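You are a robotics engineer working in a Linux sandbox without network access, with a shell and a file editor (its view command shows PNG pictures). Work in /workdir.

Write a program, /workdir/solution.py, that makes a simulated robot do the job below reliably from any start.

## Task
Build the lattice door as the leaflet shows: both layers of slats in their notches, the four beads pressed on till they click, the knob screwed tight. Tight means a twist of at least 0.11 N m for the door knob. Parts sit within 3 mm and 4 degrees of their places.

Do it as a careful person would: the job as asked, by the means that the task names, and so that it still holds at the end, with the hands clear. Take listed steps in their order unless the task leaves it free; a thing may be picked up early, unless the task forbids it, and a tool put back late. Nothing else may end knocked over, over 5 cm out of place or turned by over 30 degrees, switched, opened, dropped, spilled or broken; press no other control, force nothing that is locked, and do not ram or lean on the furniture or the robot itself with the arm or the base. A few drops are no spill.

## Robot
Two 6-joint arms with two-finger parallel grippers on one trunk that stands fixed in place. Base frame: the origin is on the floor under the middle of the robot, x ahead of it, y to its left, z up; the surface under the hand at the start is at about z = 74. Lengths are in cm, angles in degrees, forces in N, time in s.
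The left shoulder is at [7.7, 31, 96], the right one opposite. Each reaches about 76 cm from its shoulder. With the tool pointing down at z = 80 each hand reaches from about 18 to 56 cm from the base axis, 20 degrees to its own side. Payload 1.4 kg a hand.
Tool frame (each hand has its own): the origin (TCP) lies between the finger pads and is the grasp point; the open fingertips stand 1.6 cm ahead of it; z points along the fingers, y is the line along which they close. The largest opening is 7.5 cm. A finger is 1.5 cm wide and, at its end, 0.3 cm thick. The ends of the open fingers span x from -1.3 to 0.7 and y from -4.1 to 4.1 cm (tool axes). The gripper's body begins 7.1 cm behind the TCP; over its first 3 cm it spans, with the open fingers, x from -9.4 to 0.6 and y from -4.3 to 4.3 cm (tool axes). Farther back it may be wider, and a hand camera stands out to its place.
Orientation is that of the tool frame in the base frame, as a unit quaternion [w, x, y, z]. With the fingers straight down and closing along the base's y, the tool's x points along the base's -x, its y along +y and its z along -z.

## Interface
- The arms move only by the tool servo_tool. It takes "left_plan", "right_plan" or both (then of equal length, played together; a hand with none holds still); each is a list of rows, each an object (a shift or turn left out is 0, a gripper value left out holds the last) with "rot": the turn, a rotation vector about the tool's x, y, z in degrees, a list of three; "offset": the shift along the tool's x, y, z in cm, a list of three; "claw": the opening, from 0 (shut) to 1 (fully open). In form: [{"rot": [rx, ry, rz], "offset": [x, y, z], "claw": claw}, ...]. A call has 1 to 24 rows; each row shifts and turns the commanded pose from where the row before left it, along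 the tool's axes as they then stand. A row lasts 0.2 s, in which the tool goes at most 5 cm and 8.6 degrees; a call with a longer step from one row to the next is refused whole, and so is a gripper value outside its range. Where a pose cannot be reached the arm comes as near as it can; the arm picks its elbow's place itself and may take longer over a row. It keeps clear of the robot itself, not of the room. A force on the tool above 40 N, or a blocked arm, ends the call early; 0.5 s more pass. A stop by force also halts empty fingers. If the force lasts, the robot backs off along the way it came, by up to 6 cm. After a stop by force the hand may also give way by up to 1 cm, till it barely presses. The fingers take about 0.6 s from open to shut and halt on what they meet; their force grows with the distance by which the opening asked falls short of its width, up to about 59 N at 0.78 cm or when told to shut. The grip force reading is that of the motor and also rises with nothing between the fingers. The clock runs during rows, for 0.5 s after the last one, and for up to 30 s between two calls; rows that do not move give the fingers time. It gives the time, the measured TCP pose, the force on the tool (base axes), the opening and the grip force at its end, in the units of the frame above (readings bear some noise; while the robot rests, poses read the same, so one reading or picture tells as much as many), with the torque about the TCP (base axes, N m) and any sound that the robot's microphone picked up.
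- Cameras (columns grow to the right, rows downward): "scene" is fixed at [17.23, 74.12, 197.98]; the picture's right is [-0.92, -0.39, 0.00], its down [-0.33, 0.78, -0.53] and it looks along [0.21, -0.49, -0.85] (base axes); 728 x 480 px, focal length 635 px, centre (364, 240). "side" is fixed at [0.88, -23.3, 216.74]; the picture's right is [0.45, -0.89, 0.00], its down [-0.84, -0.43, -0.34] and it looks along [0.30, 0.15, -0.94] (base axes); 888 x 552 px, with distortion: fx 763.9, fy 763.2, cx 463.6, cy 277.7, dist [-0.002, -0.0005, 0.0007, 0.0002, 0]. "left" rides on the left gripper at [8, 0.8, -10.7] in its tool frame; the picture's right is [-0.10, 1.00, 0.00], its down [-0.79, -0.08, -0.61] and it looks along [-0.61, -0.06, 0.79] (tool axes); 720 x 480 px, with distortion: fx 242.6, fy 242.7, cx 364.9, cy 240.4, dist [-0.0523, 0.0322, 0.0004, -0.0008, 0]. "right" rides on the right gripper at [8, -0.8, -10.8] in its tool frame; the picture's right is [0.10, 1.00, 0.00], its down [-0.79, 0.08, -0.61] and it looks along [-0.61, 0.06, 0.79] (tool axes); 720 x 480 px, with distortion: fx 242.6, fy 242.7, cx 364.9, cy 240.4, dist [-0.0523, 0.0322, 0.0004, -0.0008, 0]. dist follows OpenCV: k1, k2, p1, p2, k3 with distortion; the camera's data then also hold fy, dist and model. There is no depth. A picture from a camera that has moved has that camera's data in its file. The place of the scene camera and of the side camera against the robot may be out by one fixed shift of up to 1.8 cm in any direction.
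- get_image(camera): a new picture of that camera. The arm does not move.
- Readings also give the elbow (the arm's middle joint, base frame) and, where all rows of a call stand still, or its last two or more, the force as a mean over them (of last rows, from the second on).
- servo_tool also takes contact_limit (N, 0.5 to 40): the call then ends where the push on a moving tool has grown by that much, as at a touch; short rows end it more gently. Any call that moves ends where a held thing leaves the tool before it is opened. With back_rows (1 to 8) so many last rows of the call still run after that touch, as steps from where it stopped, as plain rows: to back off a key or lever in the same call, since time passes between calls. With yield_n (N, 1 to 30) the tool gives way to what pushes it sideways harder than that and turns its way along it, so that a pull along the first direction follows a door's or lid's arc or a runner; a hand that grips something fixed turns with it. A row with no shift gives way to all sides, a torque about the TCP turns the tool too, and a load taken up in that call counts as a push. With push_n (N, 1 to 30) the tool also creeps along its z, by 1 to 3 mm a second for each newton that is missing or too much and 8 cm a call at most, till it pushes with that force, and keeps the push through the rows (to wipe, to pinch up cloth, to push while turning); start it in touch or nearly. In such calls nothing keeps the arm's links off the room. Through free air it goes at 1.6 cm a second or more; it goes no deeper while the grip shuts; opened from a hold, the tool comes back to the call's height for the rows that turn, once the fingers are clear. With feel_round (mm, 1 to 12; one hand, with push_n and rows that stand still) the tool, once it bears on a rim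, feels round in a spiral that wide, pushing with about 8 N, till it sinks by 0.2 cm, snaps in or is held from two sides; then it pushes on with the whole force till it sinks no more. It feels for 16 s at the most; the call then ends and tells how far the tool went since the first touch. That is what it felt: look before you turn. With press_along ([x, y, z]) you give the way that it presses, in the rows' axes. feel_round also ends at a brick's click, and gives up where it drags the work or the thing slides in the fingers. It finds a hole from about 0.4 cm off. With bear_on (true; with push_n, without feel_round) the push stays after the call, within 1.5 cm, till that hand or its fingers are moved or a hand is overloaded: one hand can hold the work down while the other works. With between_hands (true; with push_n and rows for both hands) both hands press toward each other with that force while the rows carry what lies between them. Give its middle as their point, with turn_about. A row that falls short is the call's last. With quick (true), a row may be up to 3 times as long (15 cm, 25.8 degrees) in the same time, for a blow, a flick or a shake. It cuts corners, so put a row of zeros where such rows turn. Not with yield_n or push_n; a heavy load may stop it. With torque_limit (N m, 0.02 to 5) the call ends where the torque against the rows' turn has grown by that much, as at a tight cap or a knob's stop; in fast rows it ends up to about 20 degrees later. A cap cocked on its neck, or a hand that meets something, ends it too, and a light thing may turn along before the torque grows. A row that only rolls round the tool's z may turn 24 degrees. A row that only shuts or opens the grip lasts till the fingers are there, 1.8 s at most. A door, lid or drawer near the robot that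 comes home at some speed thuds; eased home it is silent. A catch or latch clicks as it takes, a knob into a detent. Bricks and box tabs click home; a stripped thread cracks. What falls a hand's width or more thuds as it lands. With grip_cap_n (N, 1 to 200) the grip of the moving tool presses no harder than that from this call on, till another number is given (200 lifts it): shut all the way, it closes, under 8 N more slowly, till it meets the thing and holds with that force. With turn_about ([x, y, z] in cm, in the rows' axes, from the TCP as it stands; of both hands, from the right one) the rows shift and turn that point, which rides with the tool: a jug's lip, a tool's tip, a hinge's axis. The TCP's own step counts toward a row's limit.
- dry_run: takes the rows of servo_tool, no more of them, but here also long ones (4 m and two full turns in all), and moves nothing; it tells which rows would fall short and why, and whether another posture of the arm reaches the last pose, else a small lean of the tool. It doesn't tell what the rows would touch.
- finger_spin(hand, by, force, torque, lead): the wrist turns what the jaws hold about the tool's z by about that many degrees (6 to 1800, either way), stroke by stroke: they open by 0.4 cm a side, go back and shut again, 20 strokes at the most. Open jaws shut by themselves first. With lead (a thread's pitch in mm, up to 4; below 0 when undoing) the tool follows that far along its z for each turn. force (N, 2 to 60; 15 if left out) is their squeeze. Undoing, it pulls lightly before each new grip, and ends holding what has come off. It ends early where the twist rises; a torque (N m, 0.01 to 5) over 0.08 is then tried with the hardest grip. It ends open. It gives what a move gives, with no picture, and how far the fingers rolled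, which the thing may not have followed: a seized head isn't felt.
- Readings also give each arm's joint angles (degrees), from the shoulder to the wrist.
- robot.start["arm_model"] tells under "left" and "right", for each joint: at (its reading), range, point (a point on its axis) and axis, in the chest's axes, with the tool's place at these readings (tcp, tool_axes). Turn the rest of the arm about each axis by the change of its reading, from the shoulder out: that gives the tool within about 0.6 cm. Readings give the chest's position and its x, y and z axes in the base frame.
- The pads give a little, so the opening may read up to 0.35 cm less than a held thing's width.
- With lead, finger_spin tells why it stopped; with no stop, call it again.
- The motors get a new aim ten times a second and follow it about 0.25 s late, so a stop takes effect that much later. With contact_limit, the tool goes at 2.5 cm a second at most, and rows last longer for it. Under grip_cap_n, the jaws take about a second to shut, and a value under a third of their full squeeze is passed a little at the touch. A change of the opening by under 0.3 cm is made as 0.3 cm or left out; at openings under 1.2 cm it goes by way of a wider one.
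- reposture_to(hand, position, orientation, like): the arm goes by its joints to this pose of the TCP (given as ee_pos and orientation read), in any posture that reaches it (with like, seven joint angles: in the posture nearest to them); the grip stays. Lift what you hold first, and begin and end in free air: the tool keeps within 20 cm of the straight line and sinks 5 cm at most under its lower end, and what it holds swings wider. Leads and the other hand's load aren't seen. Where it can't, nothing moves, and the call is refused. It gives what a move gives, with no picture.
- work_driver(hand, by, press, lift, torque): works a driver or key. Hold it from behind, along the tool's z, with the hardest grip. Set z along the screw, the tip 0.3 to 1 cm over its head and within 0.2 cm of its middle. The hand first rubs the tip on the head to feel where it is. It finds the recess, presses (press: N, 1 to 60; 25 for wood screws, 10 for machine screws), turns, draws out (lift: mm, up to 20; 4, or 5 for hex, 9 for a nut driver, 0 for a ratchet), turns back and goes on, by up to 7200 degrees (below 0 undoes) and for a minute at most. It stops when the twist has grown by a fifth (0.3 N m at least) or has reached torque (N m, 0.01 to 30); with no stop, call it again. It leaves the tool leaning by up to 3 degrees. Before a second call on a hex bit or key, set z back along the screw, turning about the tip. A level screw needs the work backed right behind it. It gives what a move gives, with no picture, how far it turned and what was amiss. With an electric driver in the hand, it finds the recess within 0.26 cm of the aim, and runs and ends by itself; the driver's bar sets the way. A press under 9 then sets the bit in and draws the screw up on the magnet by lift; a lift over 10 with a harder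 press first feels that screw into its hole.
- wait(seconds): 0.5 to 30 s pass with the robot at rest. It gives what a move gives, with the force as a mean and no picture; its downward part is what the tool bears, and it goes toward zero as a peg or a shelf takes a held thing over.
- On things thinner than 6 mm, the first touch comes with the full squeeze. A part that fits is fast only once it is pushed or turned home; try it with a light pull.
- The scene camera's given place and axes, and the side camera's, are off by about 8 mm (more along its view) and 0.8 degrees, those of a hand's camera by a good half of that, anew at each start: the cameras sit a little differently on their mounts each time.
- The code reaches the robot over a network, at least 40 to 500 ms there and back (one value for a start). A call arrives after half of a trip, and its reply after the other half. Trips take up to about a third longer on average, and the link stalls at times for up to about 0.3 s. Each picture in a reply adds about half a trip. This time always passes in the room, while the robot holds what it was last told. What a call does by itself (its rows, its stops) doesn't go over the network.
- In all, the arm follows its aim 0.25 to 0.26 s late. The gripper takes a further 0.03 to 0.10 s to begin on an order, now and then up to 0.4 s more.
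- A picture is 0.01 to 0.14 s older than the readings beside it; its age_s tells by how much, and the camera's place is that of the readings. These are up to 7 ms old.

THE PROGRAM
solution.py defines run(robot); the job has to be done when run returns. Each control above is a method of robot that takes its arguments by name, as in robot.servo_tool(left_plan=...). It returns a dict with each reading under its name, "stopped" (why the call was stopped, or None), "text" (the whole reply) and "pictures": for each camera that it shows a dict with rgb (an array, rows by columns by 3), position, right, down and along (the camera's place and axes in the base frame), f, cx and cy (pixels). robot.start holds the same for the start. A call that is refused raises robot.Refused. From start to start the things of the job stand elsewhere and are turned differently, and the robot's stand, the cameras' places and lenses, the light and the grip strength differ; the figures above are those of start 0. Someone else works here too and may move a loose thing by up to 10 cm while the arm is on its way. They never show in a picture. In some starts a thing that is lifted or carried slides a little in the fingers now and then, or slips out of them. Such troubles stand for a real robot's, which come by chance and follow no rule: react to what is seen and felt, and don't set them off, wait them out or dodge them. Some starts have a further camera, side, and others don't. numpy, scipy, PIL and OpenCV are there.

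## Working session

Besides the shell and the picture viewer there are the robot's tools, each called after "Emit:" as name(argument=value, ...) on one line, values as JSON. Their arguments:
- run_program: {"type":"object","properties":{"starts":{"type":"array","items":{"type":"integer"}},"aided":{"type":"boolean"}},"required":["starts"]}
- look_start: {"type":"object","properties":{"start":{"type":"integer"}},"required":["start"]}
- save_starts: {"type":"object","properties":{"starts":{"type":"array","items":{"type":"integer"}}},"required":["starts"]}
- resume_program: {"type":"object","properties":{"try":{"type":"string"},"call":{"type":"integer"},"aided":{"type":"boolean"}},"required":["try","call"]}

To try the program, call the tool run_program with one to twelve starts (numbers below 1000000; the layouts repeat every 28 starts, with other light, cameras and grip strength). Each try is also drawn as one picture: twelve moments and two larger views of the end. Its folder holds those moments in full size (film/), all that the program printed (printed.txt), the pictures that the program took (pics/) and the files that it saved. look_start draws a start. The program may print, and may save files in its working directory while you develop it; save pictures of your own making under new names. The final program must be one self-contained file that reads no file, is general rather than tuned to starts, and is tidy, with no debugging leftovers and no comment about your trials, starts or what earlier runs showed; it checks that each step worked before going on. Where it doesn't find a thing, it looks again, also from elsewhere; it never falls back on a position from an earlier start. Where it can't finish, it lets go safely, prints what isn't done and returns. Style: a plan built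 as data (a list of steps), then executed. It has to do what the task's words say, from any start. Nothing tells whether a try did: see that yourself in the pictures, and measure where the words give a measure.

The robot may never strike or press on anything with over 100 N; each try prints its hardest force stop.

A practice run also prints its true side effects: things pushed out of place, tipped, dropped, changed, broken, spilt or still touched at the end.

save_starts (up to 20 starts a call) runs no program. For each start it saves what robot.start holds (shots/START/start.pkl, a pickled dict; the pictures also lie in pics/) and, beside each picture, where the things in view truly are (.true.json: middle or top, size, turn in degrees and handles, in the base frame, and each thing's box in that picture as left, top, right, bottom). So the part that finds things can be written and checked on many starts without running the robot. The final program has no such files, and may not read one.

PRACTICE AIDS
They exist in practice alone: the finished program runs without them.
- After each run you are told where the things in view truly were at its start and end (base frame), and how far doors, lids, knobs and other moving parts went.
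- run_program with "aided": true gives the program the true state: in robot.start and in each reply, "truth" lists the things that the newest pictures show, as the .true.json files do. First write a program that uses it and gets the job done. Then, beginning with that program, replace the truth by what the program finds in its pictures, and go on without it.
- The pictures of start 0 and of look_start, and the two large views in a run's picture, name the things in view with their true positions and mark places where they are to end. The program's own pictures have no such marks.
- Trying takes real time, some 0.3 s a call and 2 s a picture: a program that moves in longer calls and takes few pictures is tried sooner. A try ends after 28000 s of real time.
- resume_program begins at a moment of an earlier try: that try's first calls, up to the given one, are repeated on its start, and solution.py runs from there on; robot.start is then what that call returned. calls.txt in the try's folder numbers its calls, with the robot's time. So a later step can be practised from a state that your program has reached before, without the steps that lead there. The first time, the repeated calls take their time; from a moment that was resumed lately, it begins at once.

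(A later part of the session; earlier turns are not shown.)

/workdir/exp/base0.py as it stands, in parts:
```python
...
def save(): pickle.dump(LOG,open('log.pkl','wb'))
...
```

```bash
cd /workdir && sed -n 1535,1883p solution.py; ls runs/045_start304/pics | sed -n '1,400p' | grep png | tr '\n' ' '
```

```text
    def __init__(self, bench, place):
        self.bench, self.place, self.grasp = bench, place, bench.fetch(place)
        self.arm, self.correction = self.grasp.arm, np.eye(4)
        self.door = bench.door.pose

    @property
    def pose(self):
        return self.door @ self.place.pose @ self.grasp.turn

    def ends(self, where):
        return apply(where, vec(np.array([1, -1]) * anchor(self.place.kind), 0, 0))

    def misses(self):
        """How far the near and the far end are from their places, as the readings give it."""
        return self.ends(inv(self.pose) @ self.arm.tool @ self.arm.held.pose) - self.ends(np.eye(4))

    def goal(self, **how):
        return self.pose @ tilted(self.place, **how) @ inv(self.arm.held.pose)

    def pushing(self, near=(0, 0, 0), far=0.0, **how):
        """The goal at which the near end pushes with this force, and the far end down with that."""
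        forces = [self.pose[:3, :3] @ near, (0, 0, -far)]
        return self.arm.bearing(self.goal(**how) @ self.correction, self.ends(self.pose @ tilted(self.place, **how)), forces)

    def hover(self, up, **how):
        """Brings the part to this height over the seat, and measures there both the part and the door."""
        self.bench.travel(self.arm, self.goal(up=CARRY - self.place.pose[2, 3], **how))
        self.arm.move([self.goal(up=up, **how)], speed=2)
        view = View(self.arm)
        if self.place.kind != KNOB:
            self.bench.see_load(view)
        self.door = self.bench.see_door(view)

    def settle(self, up, **how):
        """Comes down to this height in steps that make up for the joints' lag."""
        self.correction = np.eye(4)
        for above in (0.6, 0.35, 0.15, 0):
            goal = self.goal(up=up + above, **how)
            self.arm.move([goal @ self.correction], speed=0.5)
            if above:
                self.correction = self.correction @ nudge(0.7 * twist(inv(self.arm.tool) @ goal))

    def drop_far_end(self, near, rim, sunk):
        """Bears the far end down on its rim and sways it till it drops in. Returns whether the bar is down."""
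        for widest in (2, 3.5):
            swings = np.interp(range(21), [0, 5, 15, 20], [0, widest, -widest, 0])
            self.arm.move([self.pushing(near, 2, rise=rim)], speed=0.5)
            self.arm.move([self.pushing(near, 2, rise=rim, swing=swing) for swing in swings] + [self.pushing((0, 0, -2), 1.5)], speed=0.5)
            if self.misses()[:, 2].max() < sunk or self.bench.clicked:
                return True
        return False

    def let_go(self):
        self.arm.move([self.pushing((0, 0, -0.5), 0.5)], speed=0.5, rest=0)
        self.bench.unfinished = self
        self.bench.release(self.arm)
        self.bench.rise(self.arm)

    def visible_top(self, eye):
        points, directions = bar_top(self.place.kind, eye)
        in_door = self.place.pose @ self.grasp.turn
        seen = self.bench.door.open_to(apply(in_door, eye), apply(in_door, points))
        return points[seen], directions[seen]

    def is_filled(self):
        """Looks from both sides whether both ends of a bar's top lie where they should."""
        kind, points, matched, aside = self.place.kind, [], [], []
        self.door = self.bench.door.pose
        for side in (1, -1):
            outlook = self.bench.chooser.outlook(self.arm, apply(self.pose, spine(kind)), side * self.pose[:3, 1])
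            view = self.bench.look_from(self.arm, outlook)
            self.door = self.bench.see_door(view)
            fit = view.fit(self.visible_top, self.pose, (0.08, 0.06, 0.03, 0.3, 0.1, 0.2), (3, 2), view.gripper_mask())
            points.extend(fit.points[:, 0])
            matched.extend(fit.matched)
            aside.extend(abs(self.ends(inv(self.pose) @ fit.pose)[:, 1]))
        ends = [np.compress(np.multiply(points, end) > kind.size[0] / 6, matched) for end in (1, -1)]
        return max(aside) < 0.28 and all(end.sum() > 0.62 * max(len(end), 15) for end in ends)

    def take_back(self):
        """Takes a part that does not lie as it should off the door."""
        kind, goal = self.place.kind, self.pose @ self.grasp.tool
        self.bench.travel(self.arm, raised(goal, CARRY - 1), opening=kind.size[1] + 1.6)
        self.bench.lower(self.arm, goal)
        self.bench.unfinished, self.bench.fallen = None, Part(kind, self.pose)
        self.bench.grip(self.arm, kind, self.pose)
        self.bench.fallen = None
        self.bench.rise(self.arm)

    def finish(self):
        self.bench.unfinished, self.bench.slides = None, 0
        for arm in self.bench.arms:
            arm.caution = 0.0
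        self.bench.door.add(self.place)


def insert_slat(seat):
    """Slides a slat's near end along its notch's outer wall into the notch, then drops the far end into the other."""
    place, arm = seat.place, seat.arm
    depth = FRAME_TOP - place.pose[2, 3]
    back, outward = (3.3, 0) if place.kind == LONG_SLAT else (0.9, seat.grasp.turn[1, 1])
    ready, low = dict(back=back, aside=-0.45 * outward, rise=1.6), dict(up=depth - 0.75, rise=1.6)
    for _ in range(3):
        seat.hover(depth + 1.0, **ready)
        seat.settle(depth + 0.25, **ready)
        arm.move([seat.pushing(up=low["up"], **ready), seat.pushing((0, 1.6 * outward, 0), back=0.7 * back, **low)]
                 + [seat.pushing((2, outward + sway, 0), **low) for sway in (0.5, -0.5, -outward)], speed=0.5)
        along, _, up = seat.misses()[0]
        if along > -0.4 and up < depth - 0.35 and seat.drop_far_end((1.5, 0, -2), depth, 0.25):
            return seat.let_go()
        arm.move([seat.pushing(up=depth + 1.0, rise=1.0)], speed=0.7)
    raise Trouble(f"the {place.name} does not drop into its notches")


def lay_slat(bench, place):
    if not bench.unfinished:
        insert_slat(Seat(bench, place))
    seat = bench.unfinished
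    if not seat.is_filled():
        seat.take_back()
        raise Trouble(f"the {place.name} does not lie in its notches")
    seat.finish()


# Where a hole is tried, round the spot at which its pin or stud was seen.
SEARCH = np.vstack([np.zeros(3), circle(0.2, 4), circle(0.4, 8)])[:, :2]


def thread_bead(seat):
    """Rubs a bead's near hole onto its pin, then drops the far hole onto the other."""
    arm, pin = seat.arm, PIN_TOP - FRAME_TOP
    squeezed = seat.place.kind == SHORT_BEAD
    seat.bench.sounds.clear()
    seat.hover(2, rise=0.9)
    for x, y in SEARCH:
        seat.settle(pin + 0.3, back=x + 0.3 * squeezed, aside=y, rise=0.9)
        on_pin = dict(aside=y, up=pin - 0.2, rise=0.9)
        rubs = [(0.5, 0), (0.5, 1.3), (0.5, -1.3), (-0.5, 1), (-0.5, -1), (0, 0)]
        arm.move([seat.pushing((0, 0, -1.8), back=x + 0.3 * squeezed, **on_pin)]
                 + [seat.pushing((ahead + 0.7 * squeezed, aside, -1.8), back=x, **on_pin) for ahead, aside in rubs], speed=0.4)
        if seat.drop_far_end((0.7 * squeezed, 0, -2), pin - 0.3, 0.5):
            return seat.let_go()
        arm.move([seat.pushing(up=2)], speed=0.5)
    raise Trouble(f"the {seat.place.name} does not find its pins")


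def press_home(bench, place, along):
    """Presses on a bead with the shut fingertips, harder and harder till it clicks."""
    bead = bench.door.pose @ place.pose
    tip = apply(bead, (along, 0, place.kind.size[2]))
    touch = cheapest(bench.chooser.touching(arm, tip, np.zeros(3), 40) for arm in bench.arms)
    if not touch:
        return
    view = bench.look_from(touch.arm, raised(touch.tool, 4.5), opening=0)
    arm, tool = touch.arm, bench.see_door(view, apply(bead, corners(place.kind.size))) @ place.pose @ inv(bead) @ touch.tool
    arm.move([raised(tool, 1)], speed=2, rest=0)
    for force in (3, 12, 16, 20, 24, 28, 32):
        stopped = arm.follow([arm.bearing(tool, apply(tool, [(0, 0, TIP)]), (0, 0, -force))], speed=0.4, rest=2)
        if stopped or bench.clicked:
            break
    arm.move([raised(tool, 1)], speed=1.5)
    bench.rise(arm)


def press_bead(bench, place):
    if not bench.unfinished:
        thread_bead(Seat(bench, place))
    seat = bench.unfinished
    for along in (0, 5, -5):
        if not bench.clicked:
            press_home(bench, place, along)
    if bench.clicked:
        return seat.finish()
    seat.door = bench.door.pose
    seat.take_back()
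    raise Trouble(f"the {place.name} does not click")


STROKE, TIGHT_TWIST, TURNING_GRIP = [-45, -15, 15, 45], 0.24, 48


def set_knob(seat):
    """Feels for the frame's top, then tries spot after spot till the knob sinks onto its stud.
    Returns the pose that the pads should have there."""
    arm = seat.arm
    seat.hover(2)
    beside = seat.door @ pose((STUD[0], 3, FRAME_TOP)) @ seat.grasp.turn @ inv(arm.held.pose)
    arm.move([raised(beside, 1.8), raised(beside, -0.9)], speed=0.5, rest=2)
    sunk = seat.misses()[:, 2].mean() + 0.72
    arm.move([raised(beside, 2), seat.goal(up=2)], speed=1)
    for x, y in SEARCH:
        seat.settle(1.15, back=x, aside=y)
        stirring = [(dx, dy, -0.3) for dx, dy, _ in circle(1, 6)] + [(0, 0, -1)]
        for rubs in ([(0, 0, -0.3)], stirring, stirring):
            arm.move([seat.pushing(back=x + dx, aside=y + dy, up=up) for dx, dy, up in rubs], speed=0.4)
            if seat.misses()[:, 2].mean() < sunk:
                over = seat.pushing()
                over[:3, 3] = apply(arm.tool, (arm.held.pose[0, 3], 0, 0))
                return over
        arm.move([seat.pushing(up=2)], speed=0.4)
    raise Trouble("the knob does not find its stud")


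def turn_knob(arm, over):
    """Turns the knob stroke by stroke with the pads at this pose, which keeps the fingertips above the bead beside it.
    Returns whether the knob got tight."""
    def arc(start, end, press=0.0):
        angles = np.linspace(start, end, round(abs(end - start) / 7.5) + 1)[1:]
        return pose(shift - (0, 0, press)) @ over @ flat(0, 0, 0, angles) @ inv(PADS)

    shift = vec(*(arm.goal @ PADS - over)[:2, 3], 0.2)
    twists, stops = [0.0], [0] + STROKE[-2:]
    for stroke in range(45):
        arm.follow([], opening=0, grip_cap_n=TURNING_GRIP)
        if abs(arm.width + 0.15 - KNOB.size[1]) > 0.3:
            return False
        for start, end in zip(stops, stops[1:]):
            arm.move(arc(start, end, 0.9 * (stroke < 2 and end < STROKE[-1])))
            twists.append(arm.reply[arm.name + "_ft_torque"][2])
            if twists[-1] > 1.7 * TIGHT_TWIST or min(twists[-2:]) > TIGHT_TWIST:
                return True
        arm.grip(KNOB.size[1] + 0.9)
        shift[2] += max(over[2, 3] - 0.3 - arm.tool[2, 3], 0)
        arm.move(arc(STROKE[-1], STROKE[0]))
        for _ in range(4):
            miss, stops = (raised(over, -0.1) - arm.tool @ PADS)[:3, 3], STROKE
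            if norm(miss[:2]) > 1.5:
                return False
            shift += 0.5 * miss
            if norm(miss) < 0.35:
                break
            arm.move(arc(0, STROKE[0])[-1:])
    return False


def screw_knob(bench, place):
    """Sets the knob on its stud, or takes hold of it there again, and turns it till it is tight."""
    seat = bench.unfinished
    if seat and not any(part.kind in KNOBS for part in bench.table.parts):
        seat.door = bench.door.pose
        view = bench.look_from(seat.arm, raised(seat.pose @ seat.grasp.tool, CARRY - FRAME_TOP), opening=KNOB.size[1] + 1.6)
        seat.door = bench.see_door(view)
        over = raised(seat.pose @ seat.grasp.tool @ PADS, 0.5)
        bench.lower(seat.arm, over @ inv(PADS))
    else:
        seat = Seat(bench, place)
        over = set_knob(seat)
        bench.unfinished, seat.arm.held = seat, None
    tight = turn_knob(seat.arm, over)
    seat.arm.follow([], opening=KNOB.size[1] + 2, grip_cap_n=200)
    bench.rise(seat.arm)
    if not tight:
        raise Trouble("the knob does not get tight")
    seat.finish()


def shove_door(bench, shift):
    """Clears the door's way, then moves it with shut fingers: from its window while that is empty."""
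    door = bench.door
    way = np.vstack([door.solid, door.solid + shift * (1 + 2 / norm(shift))])
    for part in list(bench.table.parts):
        if (footprint(way, 1) & footprint(part.solid)).any():
            grasp = bench.chooser.transfer(part, None, way)
            if not grasp:
                return bench.rake(part)
            if not bench.take(grasp):
                return None
            bench.put_down(grasp.arm, grasp.spot)
    face = -FRAME_SIZE / 2 if door.filled else WINDOW / 2
    tip = door.pose[:3, 3] + (face - 2.8) * unit(shift) + (0, 0, 0.6)
    touch = cheapest(bench.chooser.touching(arm, tip, shift * (1 + 2 / norm(shift)), 36) for arm in bench.arms)
    if not touch:
        raise Trouble("no hand can move the door frame")
    bench.see_door(bench.look_from(touch.arm, raised(touch.tool, CARRY), opening=0))
    bench.drag(touch.arm, touch.tool, touch.shift, 6 * unit(shift) - (0, 0, 2) if door.filled else 3 * unit(shift))
    return bench.survey()


def station_door(bench):
    """Draws the frame toward the robot or pushes it off, so that the hands reach all its places."""
    for _ in range(6):
        door, table = bench.door, bench.table
        x, outward = door.pose[0, 3], door.axis_toward((1, 0, 0))
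        edge = MAP_X[table.top[:, cells(door.pose[:3, 3])[1]].argmax()]
        excess = x - max(edge + 12.5, 41)
        lack = min(39.5 - x, table.to_tall[footprint(door.solid)].min() - 3)
        if excess < 3 and lack < 2:
            return
        shove_door(bench, outward * (lack if lack >= 2 else -excess))


def bring_stud_near(bench):
    """Shifts the door, first sideways and then toward the robot, till a hand can turn the knob on its stud."""
    for _ in range(6):
        chooser, door, table = bench.chooser, bench.door, bench.table

        def strain_at(shift):
            return min(chooser.placing(arm, KNOB_PLACE, pose(shift) @ door.pose).min() for arm in bench.arms)

        if np.isfinite(strain_at(np.zeros(3))):
            return
        options = []
        for aside, nearer in zip(*grid(np.arange(-32, 33, 2), np.arange(0, 13, 2))):
            shifts = aside * door.axis_toward((0, 1, 0)), nearer * door.axis_toward((-1, 0, 0))
            moved = door.solid + sum(shifts)
            if table.to_edge[cells(moved.mean(0))] > 7.5 and table.to_tall[cells(moved)].min() > 3:
                options.append((strain_at(sum(shifts)) + abs(aside) / 6 + nearer, shifts[0 if aside else 1]))
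        cost, shift = min(options, key=lambda option: option[0], default=(np.inf, None))
        if np.isinf(cost):
            break
        shove_door(bench, shift)
    raise Trouble("no hand can reach the stud")


# ---------------------------------------------------------------- the plan

Step = namedtuple("Step", "name action")
PLAN = ([Step("find the frame and the parts", Bench.get_bearings), Step("bring the frame within reach", station_door)]
        + [Step(f"lay one {place.name}", partial(lay_slat, place=place)) for place in LOWER_SLATS + UPPER_SLATS]
        + [Step(f"press on one {place.name}", partial(press_bead, place=place)) for place in LONG_BEADS + SHORT_BEADS]
        + [Step("bring the stud within reach", bring_stud_near),
           Step("screw the knob tight", partial(screw_knob, place=KNOB_PLACE))])
ATTEMPTS = 10


def carry_out(step, bench, troubles):
    """Does a step, looking afresh after each trouble. Returns whether it worked."""
    for attempt in range(ATTEMPTS):
        try:
            if attempt:
                bench.regain()
            step.action(bench)
            return True
        except troubles as trouble:
            print(f"{step.name}: {trouble}")
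    return False


def run(robot):
    bench, troubles = Bench(robot), (Trouble, robot.Refused, LookupError, ValueError, cv2.error)
    for index, step in enumerate(PLAN):
        if not carry_out(step, bench, troubles):
            print("Not done:", "; ".join(step.name for step in PLAN[index:]))
            break
    else:
        print("The lattice door is built.")
    carry_out(Step("clear the hands", Bench.withdraw), bench, troubles)
000_left.png 000_right.png 000_scene.png 000_side.png 004_left.png 006_left.png 009_left.png 011_left.png 013_left.png 016_left.png 018_left.png 021_left.png 023_left.png 026_left.png 028_left.png 031_left.png 035_right.png 037_right.png 040_right.png 042_right.png 044_right.png 047_right.png 049_right.png 052_right.png 054_right.png 057_right.png 059_right.png 062_right.png 066_left.png 069_left.png 079_left.png 081_left.png 083_left.png 086_left.png 088_left.png 090_left.png 094_right.png 096_right.png 099_right.png 1001_right.png 1003_right.png 1005_right.png 1007_right.png 1009_right.png 1011_right.png 1017_right.png 101_right.png 1021_right.png 1034_right.png 1037_right.png 1039_right.png 103_right.png 1044_right.png 1047_right.png 106_right.png 1072_right.png 1082_left.png 1087_left.png 1091_left.png 110_left.png 1116_left.png 1126_right.png 1132_right.png 1135_right.png 1149_left.png 1156_left.png 1165_left.png 1167_left.png 1169_left.png 116_left.png 1171_left.png 1173_left.png 1175_left.png 1178_right.png 1180_right.png 1182_right.png 1184_right.png 1186_right.png 1188_right.png 1191_left.png 1197_left.png 119_left.png 1200_left.png 1214_right.png 1224_left.png 1237_left.png 1249_left.png 1257_left.png 135_left.png 138_left.png 141_left.png 146_left.png 149_left.png 164_left.png 168_left.png 173_right.png 178_right.png 181_right.png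 196_right.png 198_right.png 218_left.png 220_left.png 222_left.png 224_left.png 227_left.png 229_left.png 232_right.png 234_right.png 236_right.png 238_right.png 241_right.png 243_right.png 245_right.png 250_left.png 252_left.png 255_left.png 259_right.png 264_right.png 267_right.png 281_right.png 283_right.png 287_left.png 292_left.png 296_left.png 313_left.png 316_left.png 320_right.png 325_right.png 328_right.png 342_right.png 344_right.png 347_right.png 352_right.png 355_right.png 369_right.png 372_right.png 375_left.png 381_left.png 393_left.png 395_left.png 397_left.png 399_left.png 401_left.png 403_left.png 407_right.png 409_right.png 411_right.png 413_right.png 415_right.png 417_right.png 419_right.png 423_left.png 425_left.png 429_left.png 431_left.png 436_left.png 439_left.png 453_left.png 455_left.png 461_left.png 463_left.png 465_left.png 467_left.png 469_left.png 471_left.png 474_right.png 477_right.png 479_right.png 481_right.png 483_right.png 485_right.png 487_right.png 491_left.png 493_left.png 496_left.png 503_left.png 505_left.png 507_left.png 509_left.png 511_left.png 513_left.png 516_right.png 518_right.png 520_right.png 522_right.png 524_right.png 526_right.png 529_right.png 533_left.png 535_left.png 538_left.png 544_left.png 546_left.png 548_left.png 550_left.png 552_left.png 554_left.png 558_right.png 560_right.png 562_right.png 
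```

```bash
cd /workdir && python3 - <<'EOF'
from PIL import Image, ImageDraw
d='runs/045_start304/pics/'
names=['173_right','181_right','196_right','198_right','232_right','234_right','238_right','407_right','474_right']
W,H=600,400
im=Image.new('RGB',(W*3,H*3))
for i,n in enumerate(names):
    p=Image.open(d+n+'.png').convert('RGB').resize((W,H))
    ImageDraw.Draw(p).text((5,5),n,fill=(255,255,0))
    im.paste(p,((i%3)*W,(i//3)*H))
im.save('v/s304.png')
EOF
sed -n 195,235p runs/045_start304/calls.txt | tr '\n' ';'; ls runs/045_start304/pics | grep -v png | head -3; cat tools/off.py
```

```text
195 335.6 s servo_tool;196 337.2 s servo_tool;197 337.3 s get_image;198 339.6 s servo_tool;199 339.8 s get_image;200 342.7 s servo_tool;201 342.8 s get_image;202 345.1 s servo_tool;203 345.2 s get_image;204 347.5 s servo_tool;205 347.7 s get_image;206 349.6 s servo_tool;207 349.7 s get_image;208 356.9 s servo_tool;209 357.0 s get_image;210 361.0 s servo_tool;211 366.5 s servo_tool;212 368.5 s servo_tool;213 368.6 s get_image;214 370.6 s servo_tool;215 370.7 s get_image;216 376.3 s servo_tool;217 377.5 s servo_tool;218 377.7 s get_image;219 384.6 s servo_tool;220 387.6 s servo_tool;221 387.7 s get_image;222 389.1 s servo_tool;223 390.9 s servo_tool;224 391.9 s servo_tool;225 393.8 s servo_tool;226 393.9 s get_image;227 397.7 s servo_tool;228 398.9 s servo_tool;229 399.0 s get_image;230 400.2 s servo_tool;231 401.2 s servo_tool;232 402.4 s servo_tool;233 403.4 s servo_tool;234 407.3 s servo_tool;235 409.1 s servo_tool;000_left.json
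000_right.json
000_scene.json
import glob,pickle,json,sys,time
for f in sorted(glob.glob('/workdir/src/p*.py')): exec(compile(open(f).read(),f,'exec'))
np.set_printoptions(precision=2,suppress=True,linewidth=220)
def trace(*a):print(*[('%.2f'%x if isinstance(x,float) else x) for x in a])
def keep(v):pass
class FakeArm(Arm):
    def __init__(s,name):
        s.name=name;s.side=1 if name=='left' else -1;s.errors=USUAL_ERRORS;s.held=None;s.caution=0
class U(pickle.Unpickler):
    def find_class(s,m,n):
        if m in('<run_path>','__main__'):return globals()[n]
        return super().find_class(m,n)
def load(run,only=None,own=False):
    arms={h:FakeArm(h) for h in('left','right')}
    files=sorted([f for f in glob.glob(run+'/pics/*.png') if not f.split('/')[-1].startswith('000')],key=lambda f:int(f.split('/')[-1].split('_')[0]))
    n=sum(1 for l in open(run+'/log.txt') if l.startswith('view '));files=files[-n:]
    out=[];f=open(run+'/views.pkl','rb')
    for p in files:
        try:d=U(f).load()
        except EOFError:break
        if only and d['number'] not in only: continue
        v=View.__new__(View);v.__dict__.update(d);v.rgb=cv2.imread(p)[...,::-1].copy();v.file=p
        if own: v.arm=FakeArm(d['name']);v.arm.errors=d['errors']
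        else: v.arm=arms[d['name']]
        out.append(v)
    return list(arms.values()),out
def things(n): return json.load(open(f'/workdir/shots/{n%28}/pics/000_scene.true.json'))['things']
def true_door(n):
    t=things(n)[0];return flat(*t['centre'][:2],74,t['yaw'])@pose((-.35,0,0))
def show(v,sc=2): return cv2.resize(v.rgb[...,::-1],None,fx=sc,fy=sc,interpolation=cv2.INTER_CUBIC)
def dots(im,v,P,col=(255,255,0),sc=2):
    Pc=apply(inv(v.camera),np.reshape(P,(-1,3)))
    for u in v.project(Pc[(Pc[:,2]>.4*norm(Pc,axis=1))]): cv2.circle(im,tuple(((u+.5)*sc*16-8).astype(int)),12,col,-1,cv2.LINE_AA,4)
    return im
def drawfit(im,v,f,sc=2):
    P=apply(f.pose,f.points);dots(im,v,P[f.matched],(255,255,0),sc);return dots(im,v,P[~f.matched],(255,0,255),sc)
```

View /workdir/v/s304.png

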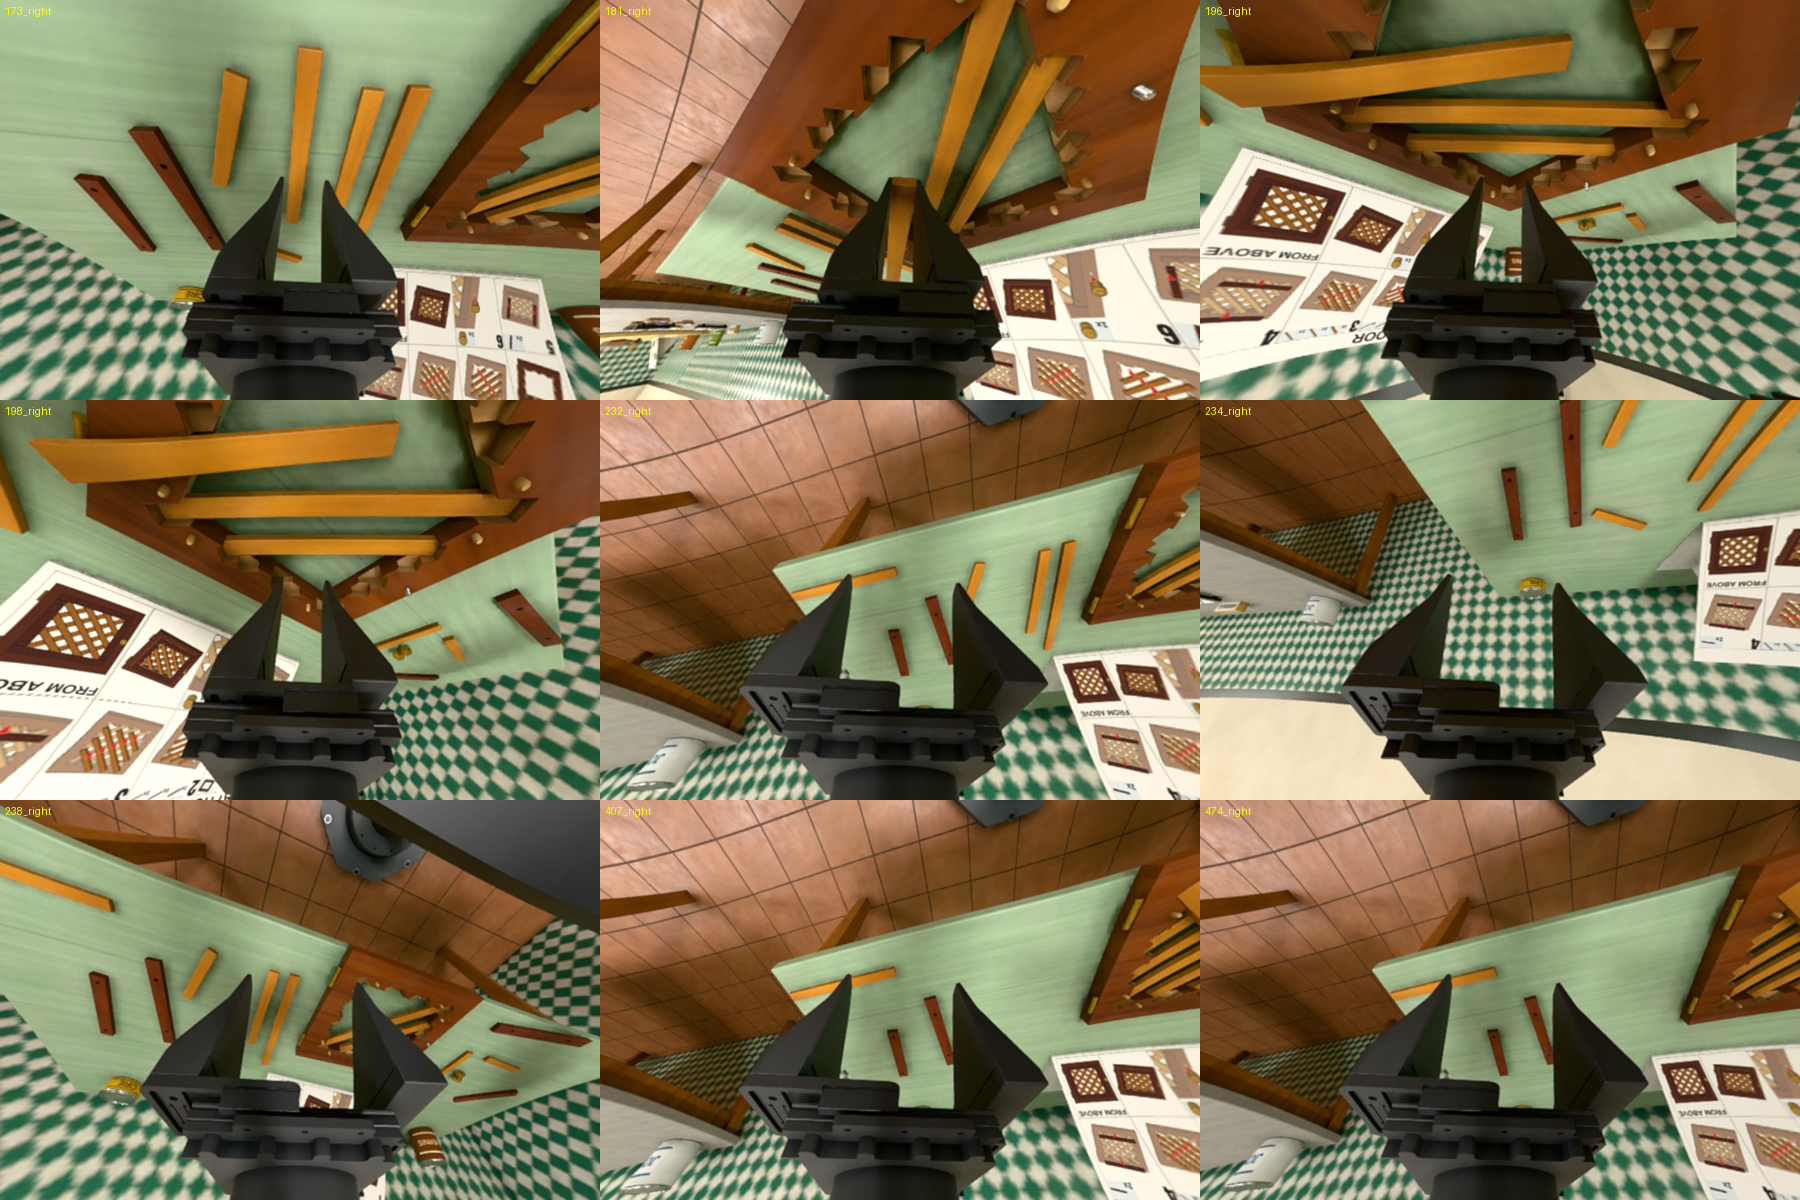

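```bash
cd /workdir && python3 - <<'EOF'
from PIL import Image, ImageDraw
d='runs/045_start304/pics/'
names=['106_right','173_right','178_right','146_left','149_left','181_right']
W,H=720,480
im=Image.new('RGB',(W*3,H*2))
for i,n in enumerate(names):
    p=Image.open(d+n+'.png').convert('RGB').resize((W,H))
    ImageDraw.Draw(p).text((5,5),n,fill=(255,255,0))
    im.paste(p,((i%3)*W,(i//3)*H))
im.save('v/s304b.png')
EOF
cat runs/045_start304/pics/173_right.json; echo; cat runs/045_start304/pics/178_right.json; echo; sed -n 975,1022p solution.py; sed -n 413,475p solution.py
```

```text
{"position": [33.8, -29.24, 91.61], "right": [-0.069, 0.9976, -0.0], "down": [0.6532, 0.0453, 0.7558], "along": [0.7541, 0.0522, -0.6547], "f": 242.6, "cx": 364.9, "cy": 240.4, "fy": 242.7, "dist": [-0.0523, 0.0322, 0.0004, -0.0008, 0], "model": "radial", "age_s": 0.031}
{"position": [33.71, -29.41, 91.47], "right": [-0.0572, 0.9984, 0.0007], "down": [0.6632, 0.0374, 0.7475], "along": [0.7463, 0.0432, -0.6642], "f": 242.6, "cx": 364.9, "cy": 240.4, "fy": 242.7, "dist": [-0.0523, 0.0322, 0.0004, -0.0008, 0], "model": "radial", "age_s": 0.028}
Grasp = namedtuple("Grasp", "cost arm part origin tool turn spot")
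# Where the shut fingertips come down, and how they move on from there.
Touch = namedtuple("Touch", "cost arm tool shift")


def symmetries(kind):
    return {KNOB: flat(0, 0, 0, np.arange(0, 360, 15)), LYING_KNOB: HALF_TURNS[:1]}.get(kind, HALF_TURNS)


def grasps(kind):
    """Tool poses in a part's axes, where along it the fingertips are, and their costs."""
    if kind == KNOB:
        lean = np.arange(0, 46, 15)
        return hand_pose(0, 0, 2.4, 180, lean) @ pose((0, 0, -0.75)) @ inv(PADS), np.zeros(len(lean)), lean / 15
    if kind == LYING_KNOB:
        yaw, lean = grid([0, 180], np.arange(-42, 55, 4))
        return hand_pose(0.8, 0, 1.25, yaw, lean) @ pose((0.1, 0, -0.55)), np.zeros(len(yaw)), abs(lean) / 40
    inset, lean = grid(np.arange(1.5, kind.size[0] - 1.4, 0.8), np.arange(-15, 46, 5))
    along = kind.size[0] / 2 - inset
    tools = hand_pose(along + 1.2 * np.sin(np.radians(lean)), 0, 1.72, 180, lean)
    return tools, along, abs(lean - 8) / 15 + abs(inset - 7) / 3


def rests(kind):
    """The ways to set a part down, the better first: each the kind that it then is, with its axes in the present ones."""
    return [(KNOB, LYING)] * (kind == LYING_KNOB) + [(kind, np.eye(4))]


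def anchor(kind):
    """How far from its middle a part is held in its place: at its ends or by its pins."""
    return PIN_OFFSET if kind in BEADS else kind.size[0] / 2


def tilted(place, back=0.0, aside=0.0, up=0.0, rise=0.0, swing=0.0):
    """A bar in its seat's axes: the near end drawn back, aside and up, the far end higher still by rise
    and swung round the near one."""
    span = anchor(place.kind)
    return flat(span - back, aside, up, swing) @ pose(turn=(0, np.degrees(rise / span / 2), 0)) @ pose((-span, 0, 0))


def stages(place):
    """The poses, in its seat's axes, that a part passes on its way in."""
    passed = [np.eye(4), pose((0, 0, CARRY - place.pose[2, 3]))]
    if place.kind == KNOB:
        return passed + list(flat(0, 0, 0, [-50, 50]))
    return passed + [tilted(place, back=1, rise=1.8)] * (place.kind in SLATS)


# ---------------------------------------------------------------- the door and its parts
# The door's axes: the origin on the table under the window's middle, x toward the hinges.

Kind = namedtuple("Kind", "name size")
SLATS = [Kind(name + " slat", (length, 1.8, 0.9)) for name, length in (("long", 28.6), ("medium", 20.6), ("short", 12.6))]
LONG_SLAT = SLATS[0]
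LONG_BEAD, SHORT_BEAD = BEADS = [Kind("long bead", (22.4, 2.4, 1.0)), Kind("short bead", (17.5, 2.4, 1.0))]
KNOB, LYING_KNOB = KNOBS = [Kind("knob", (2.45, 2.45, 3.3)), Kind("lying knob", (3.3, 2.45, 2.45))]
BARS = SLATS + BEADS
# The knob's foot, neck and head as heights and radii, and its axes within those of the lying knob.
KNOB_PROFILE = [[(0, 1.03), (1.06, 1.03)], [(1.06, 0.67), (1.41, 0.67)], [(1.41, 0.67), (1.95, 1.21), (2.81, 1.21), (3.3, 0.57)]]
LYING = pose((0.8, 0, 1.225), (0, 84, 0)) @ pose((0, 0, -2.45))

FRAME_SIZE, WINDOW, FRAME_TOP, PIN_TOP = 28.0, 18.0, 2.6, 3.5
NOTCH_PLAY, SLAT_PITCH, BEAD_OFFSET, PIN_OFFSET, HOLE_RADIUS = 0.07, 4.0, 10.0, 7.1, 0.35
STUD = np.array([-12.8, 0, PIN_TOP])
FRAME_BOX = corners((FRAME_SIZE, FRAME_SIZE, FRAME_TOP))


class Place:
    """Where a part belongs in the door (x along it, y away from the door's middle, the origin
    on its underside), and how far from its middle the fingers may hold it there."""

    def __init__(self, name, kind, where, leeway):
        self.name, self.kind, self.pose, self.leeway = name, kind, where, leeway


def slat_layer(name, yaw, floor):
    return [Place(f"{name} {SLATS[abs(row)].name}", SLATS[abs(row)],
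                  flat(0, 0, floor, yaw + 180 * (row < 0)) @ pose((0, SLAT_PITCH * abs(row), 0)),
                  SLATS[abs(row)].size[0] / 2 - 5.5) for row in (0, 1, -1, 2, -2)]


def bead_pair(kind, yaw):
    return [Place(kind.name, kind, flat(0, 0, FRAME_TOP, yaw + turn) @ pose((0, BEAD_OFFSET, 0)), 5.0) for turn in (0, 180)]


LOWER_SLATS, UPPER_SLATS = slat_layer("lower", 45, 0.8), slat_layer("upper", 135, 1.7)
LONG_BEADS, SHORT_BEADS = bead_pair(LONG_BEAD, 0), bead_pair(SHORT_BEAD, 90)
KNOB_PLACE = Place("knob", KNOB, flat(*STUD[:2], FRAME_TOP, 0), 1.0)
PLACES = LOWER_SLATS + UPPER_SLATS + LONG_BEADS + SHORT_BEADS + [KNOB_PLACE]


def rim(length, width, step=0.3):
    """Points round a rectangle, with the rim's direction and its outward normal at each."""
    points, directions = [], []
    ends = vec(np.array([1, 1, -1, -1, 1]) * length / 2, np.array([-1, 1, 1, -1, -1]) * width / 2, 0)
    for a, b in zip(ends, ends[1:]):
        count = int(np.clip(norm(b - a) / step, 10, 60))
        points.append(a + (b - a) * ((np.arange(count) + 0.7) / (count + 0.4))[:, None])
        directions.append(np.tile(unit(b - a), (count, 1)))
    directions = np.vstack(directions)
    return np.vstack(points), directions, np.cross(directions, (0, 0, 1))


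def circle(radius, count):
    angles = np.arange(count) * 2 * np.pi / count
    return radius * vec(np.cos(angles), np.sin(angles), 0)


def bar_outline(kind, eye):
    """The outline of a slat or bead as seen from the eye."""
    points, directions, normals = rim(*kind.size[:2], 0.2)
```

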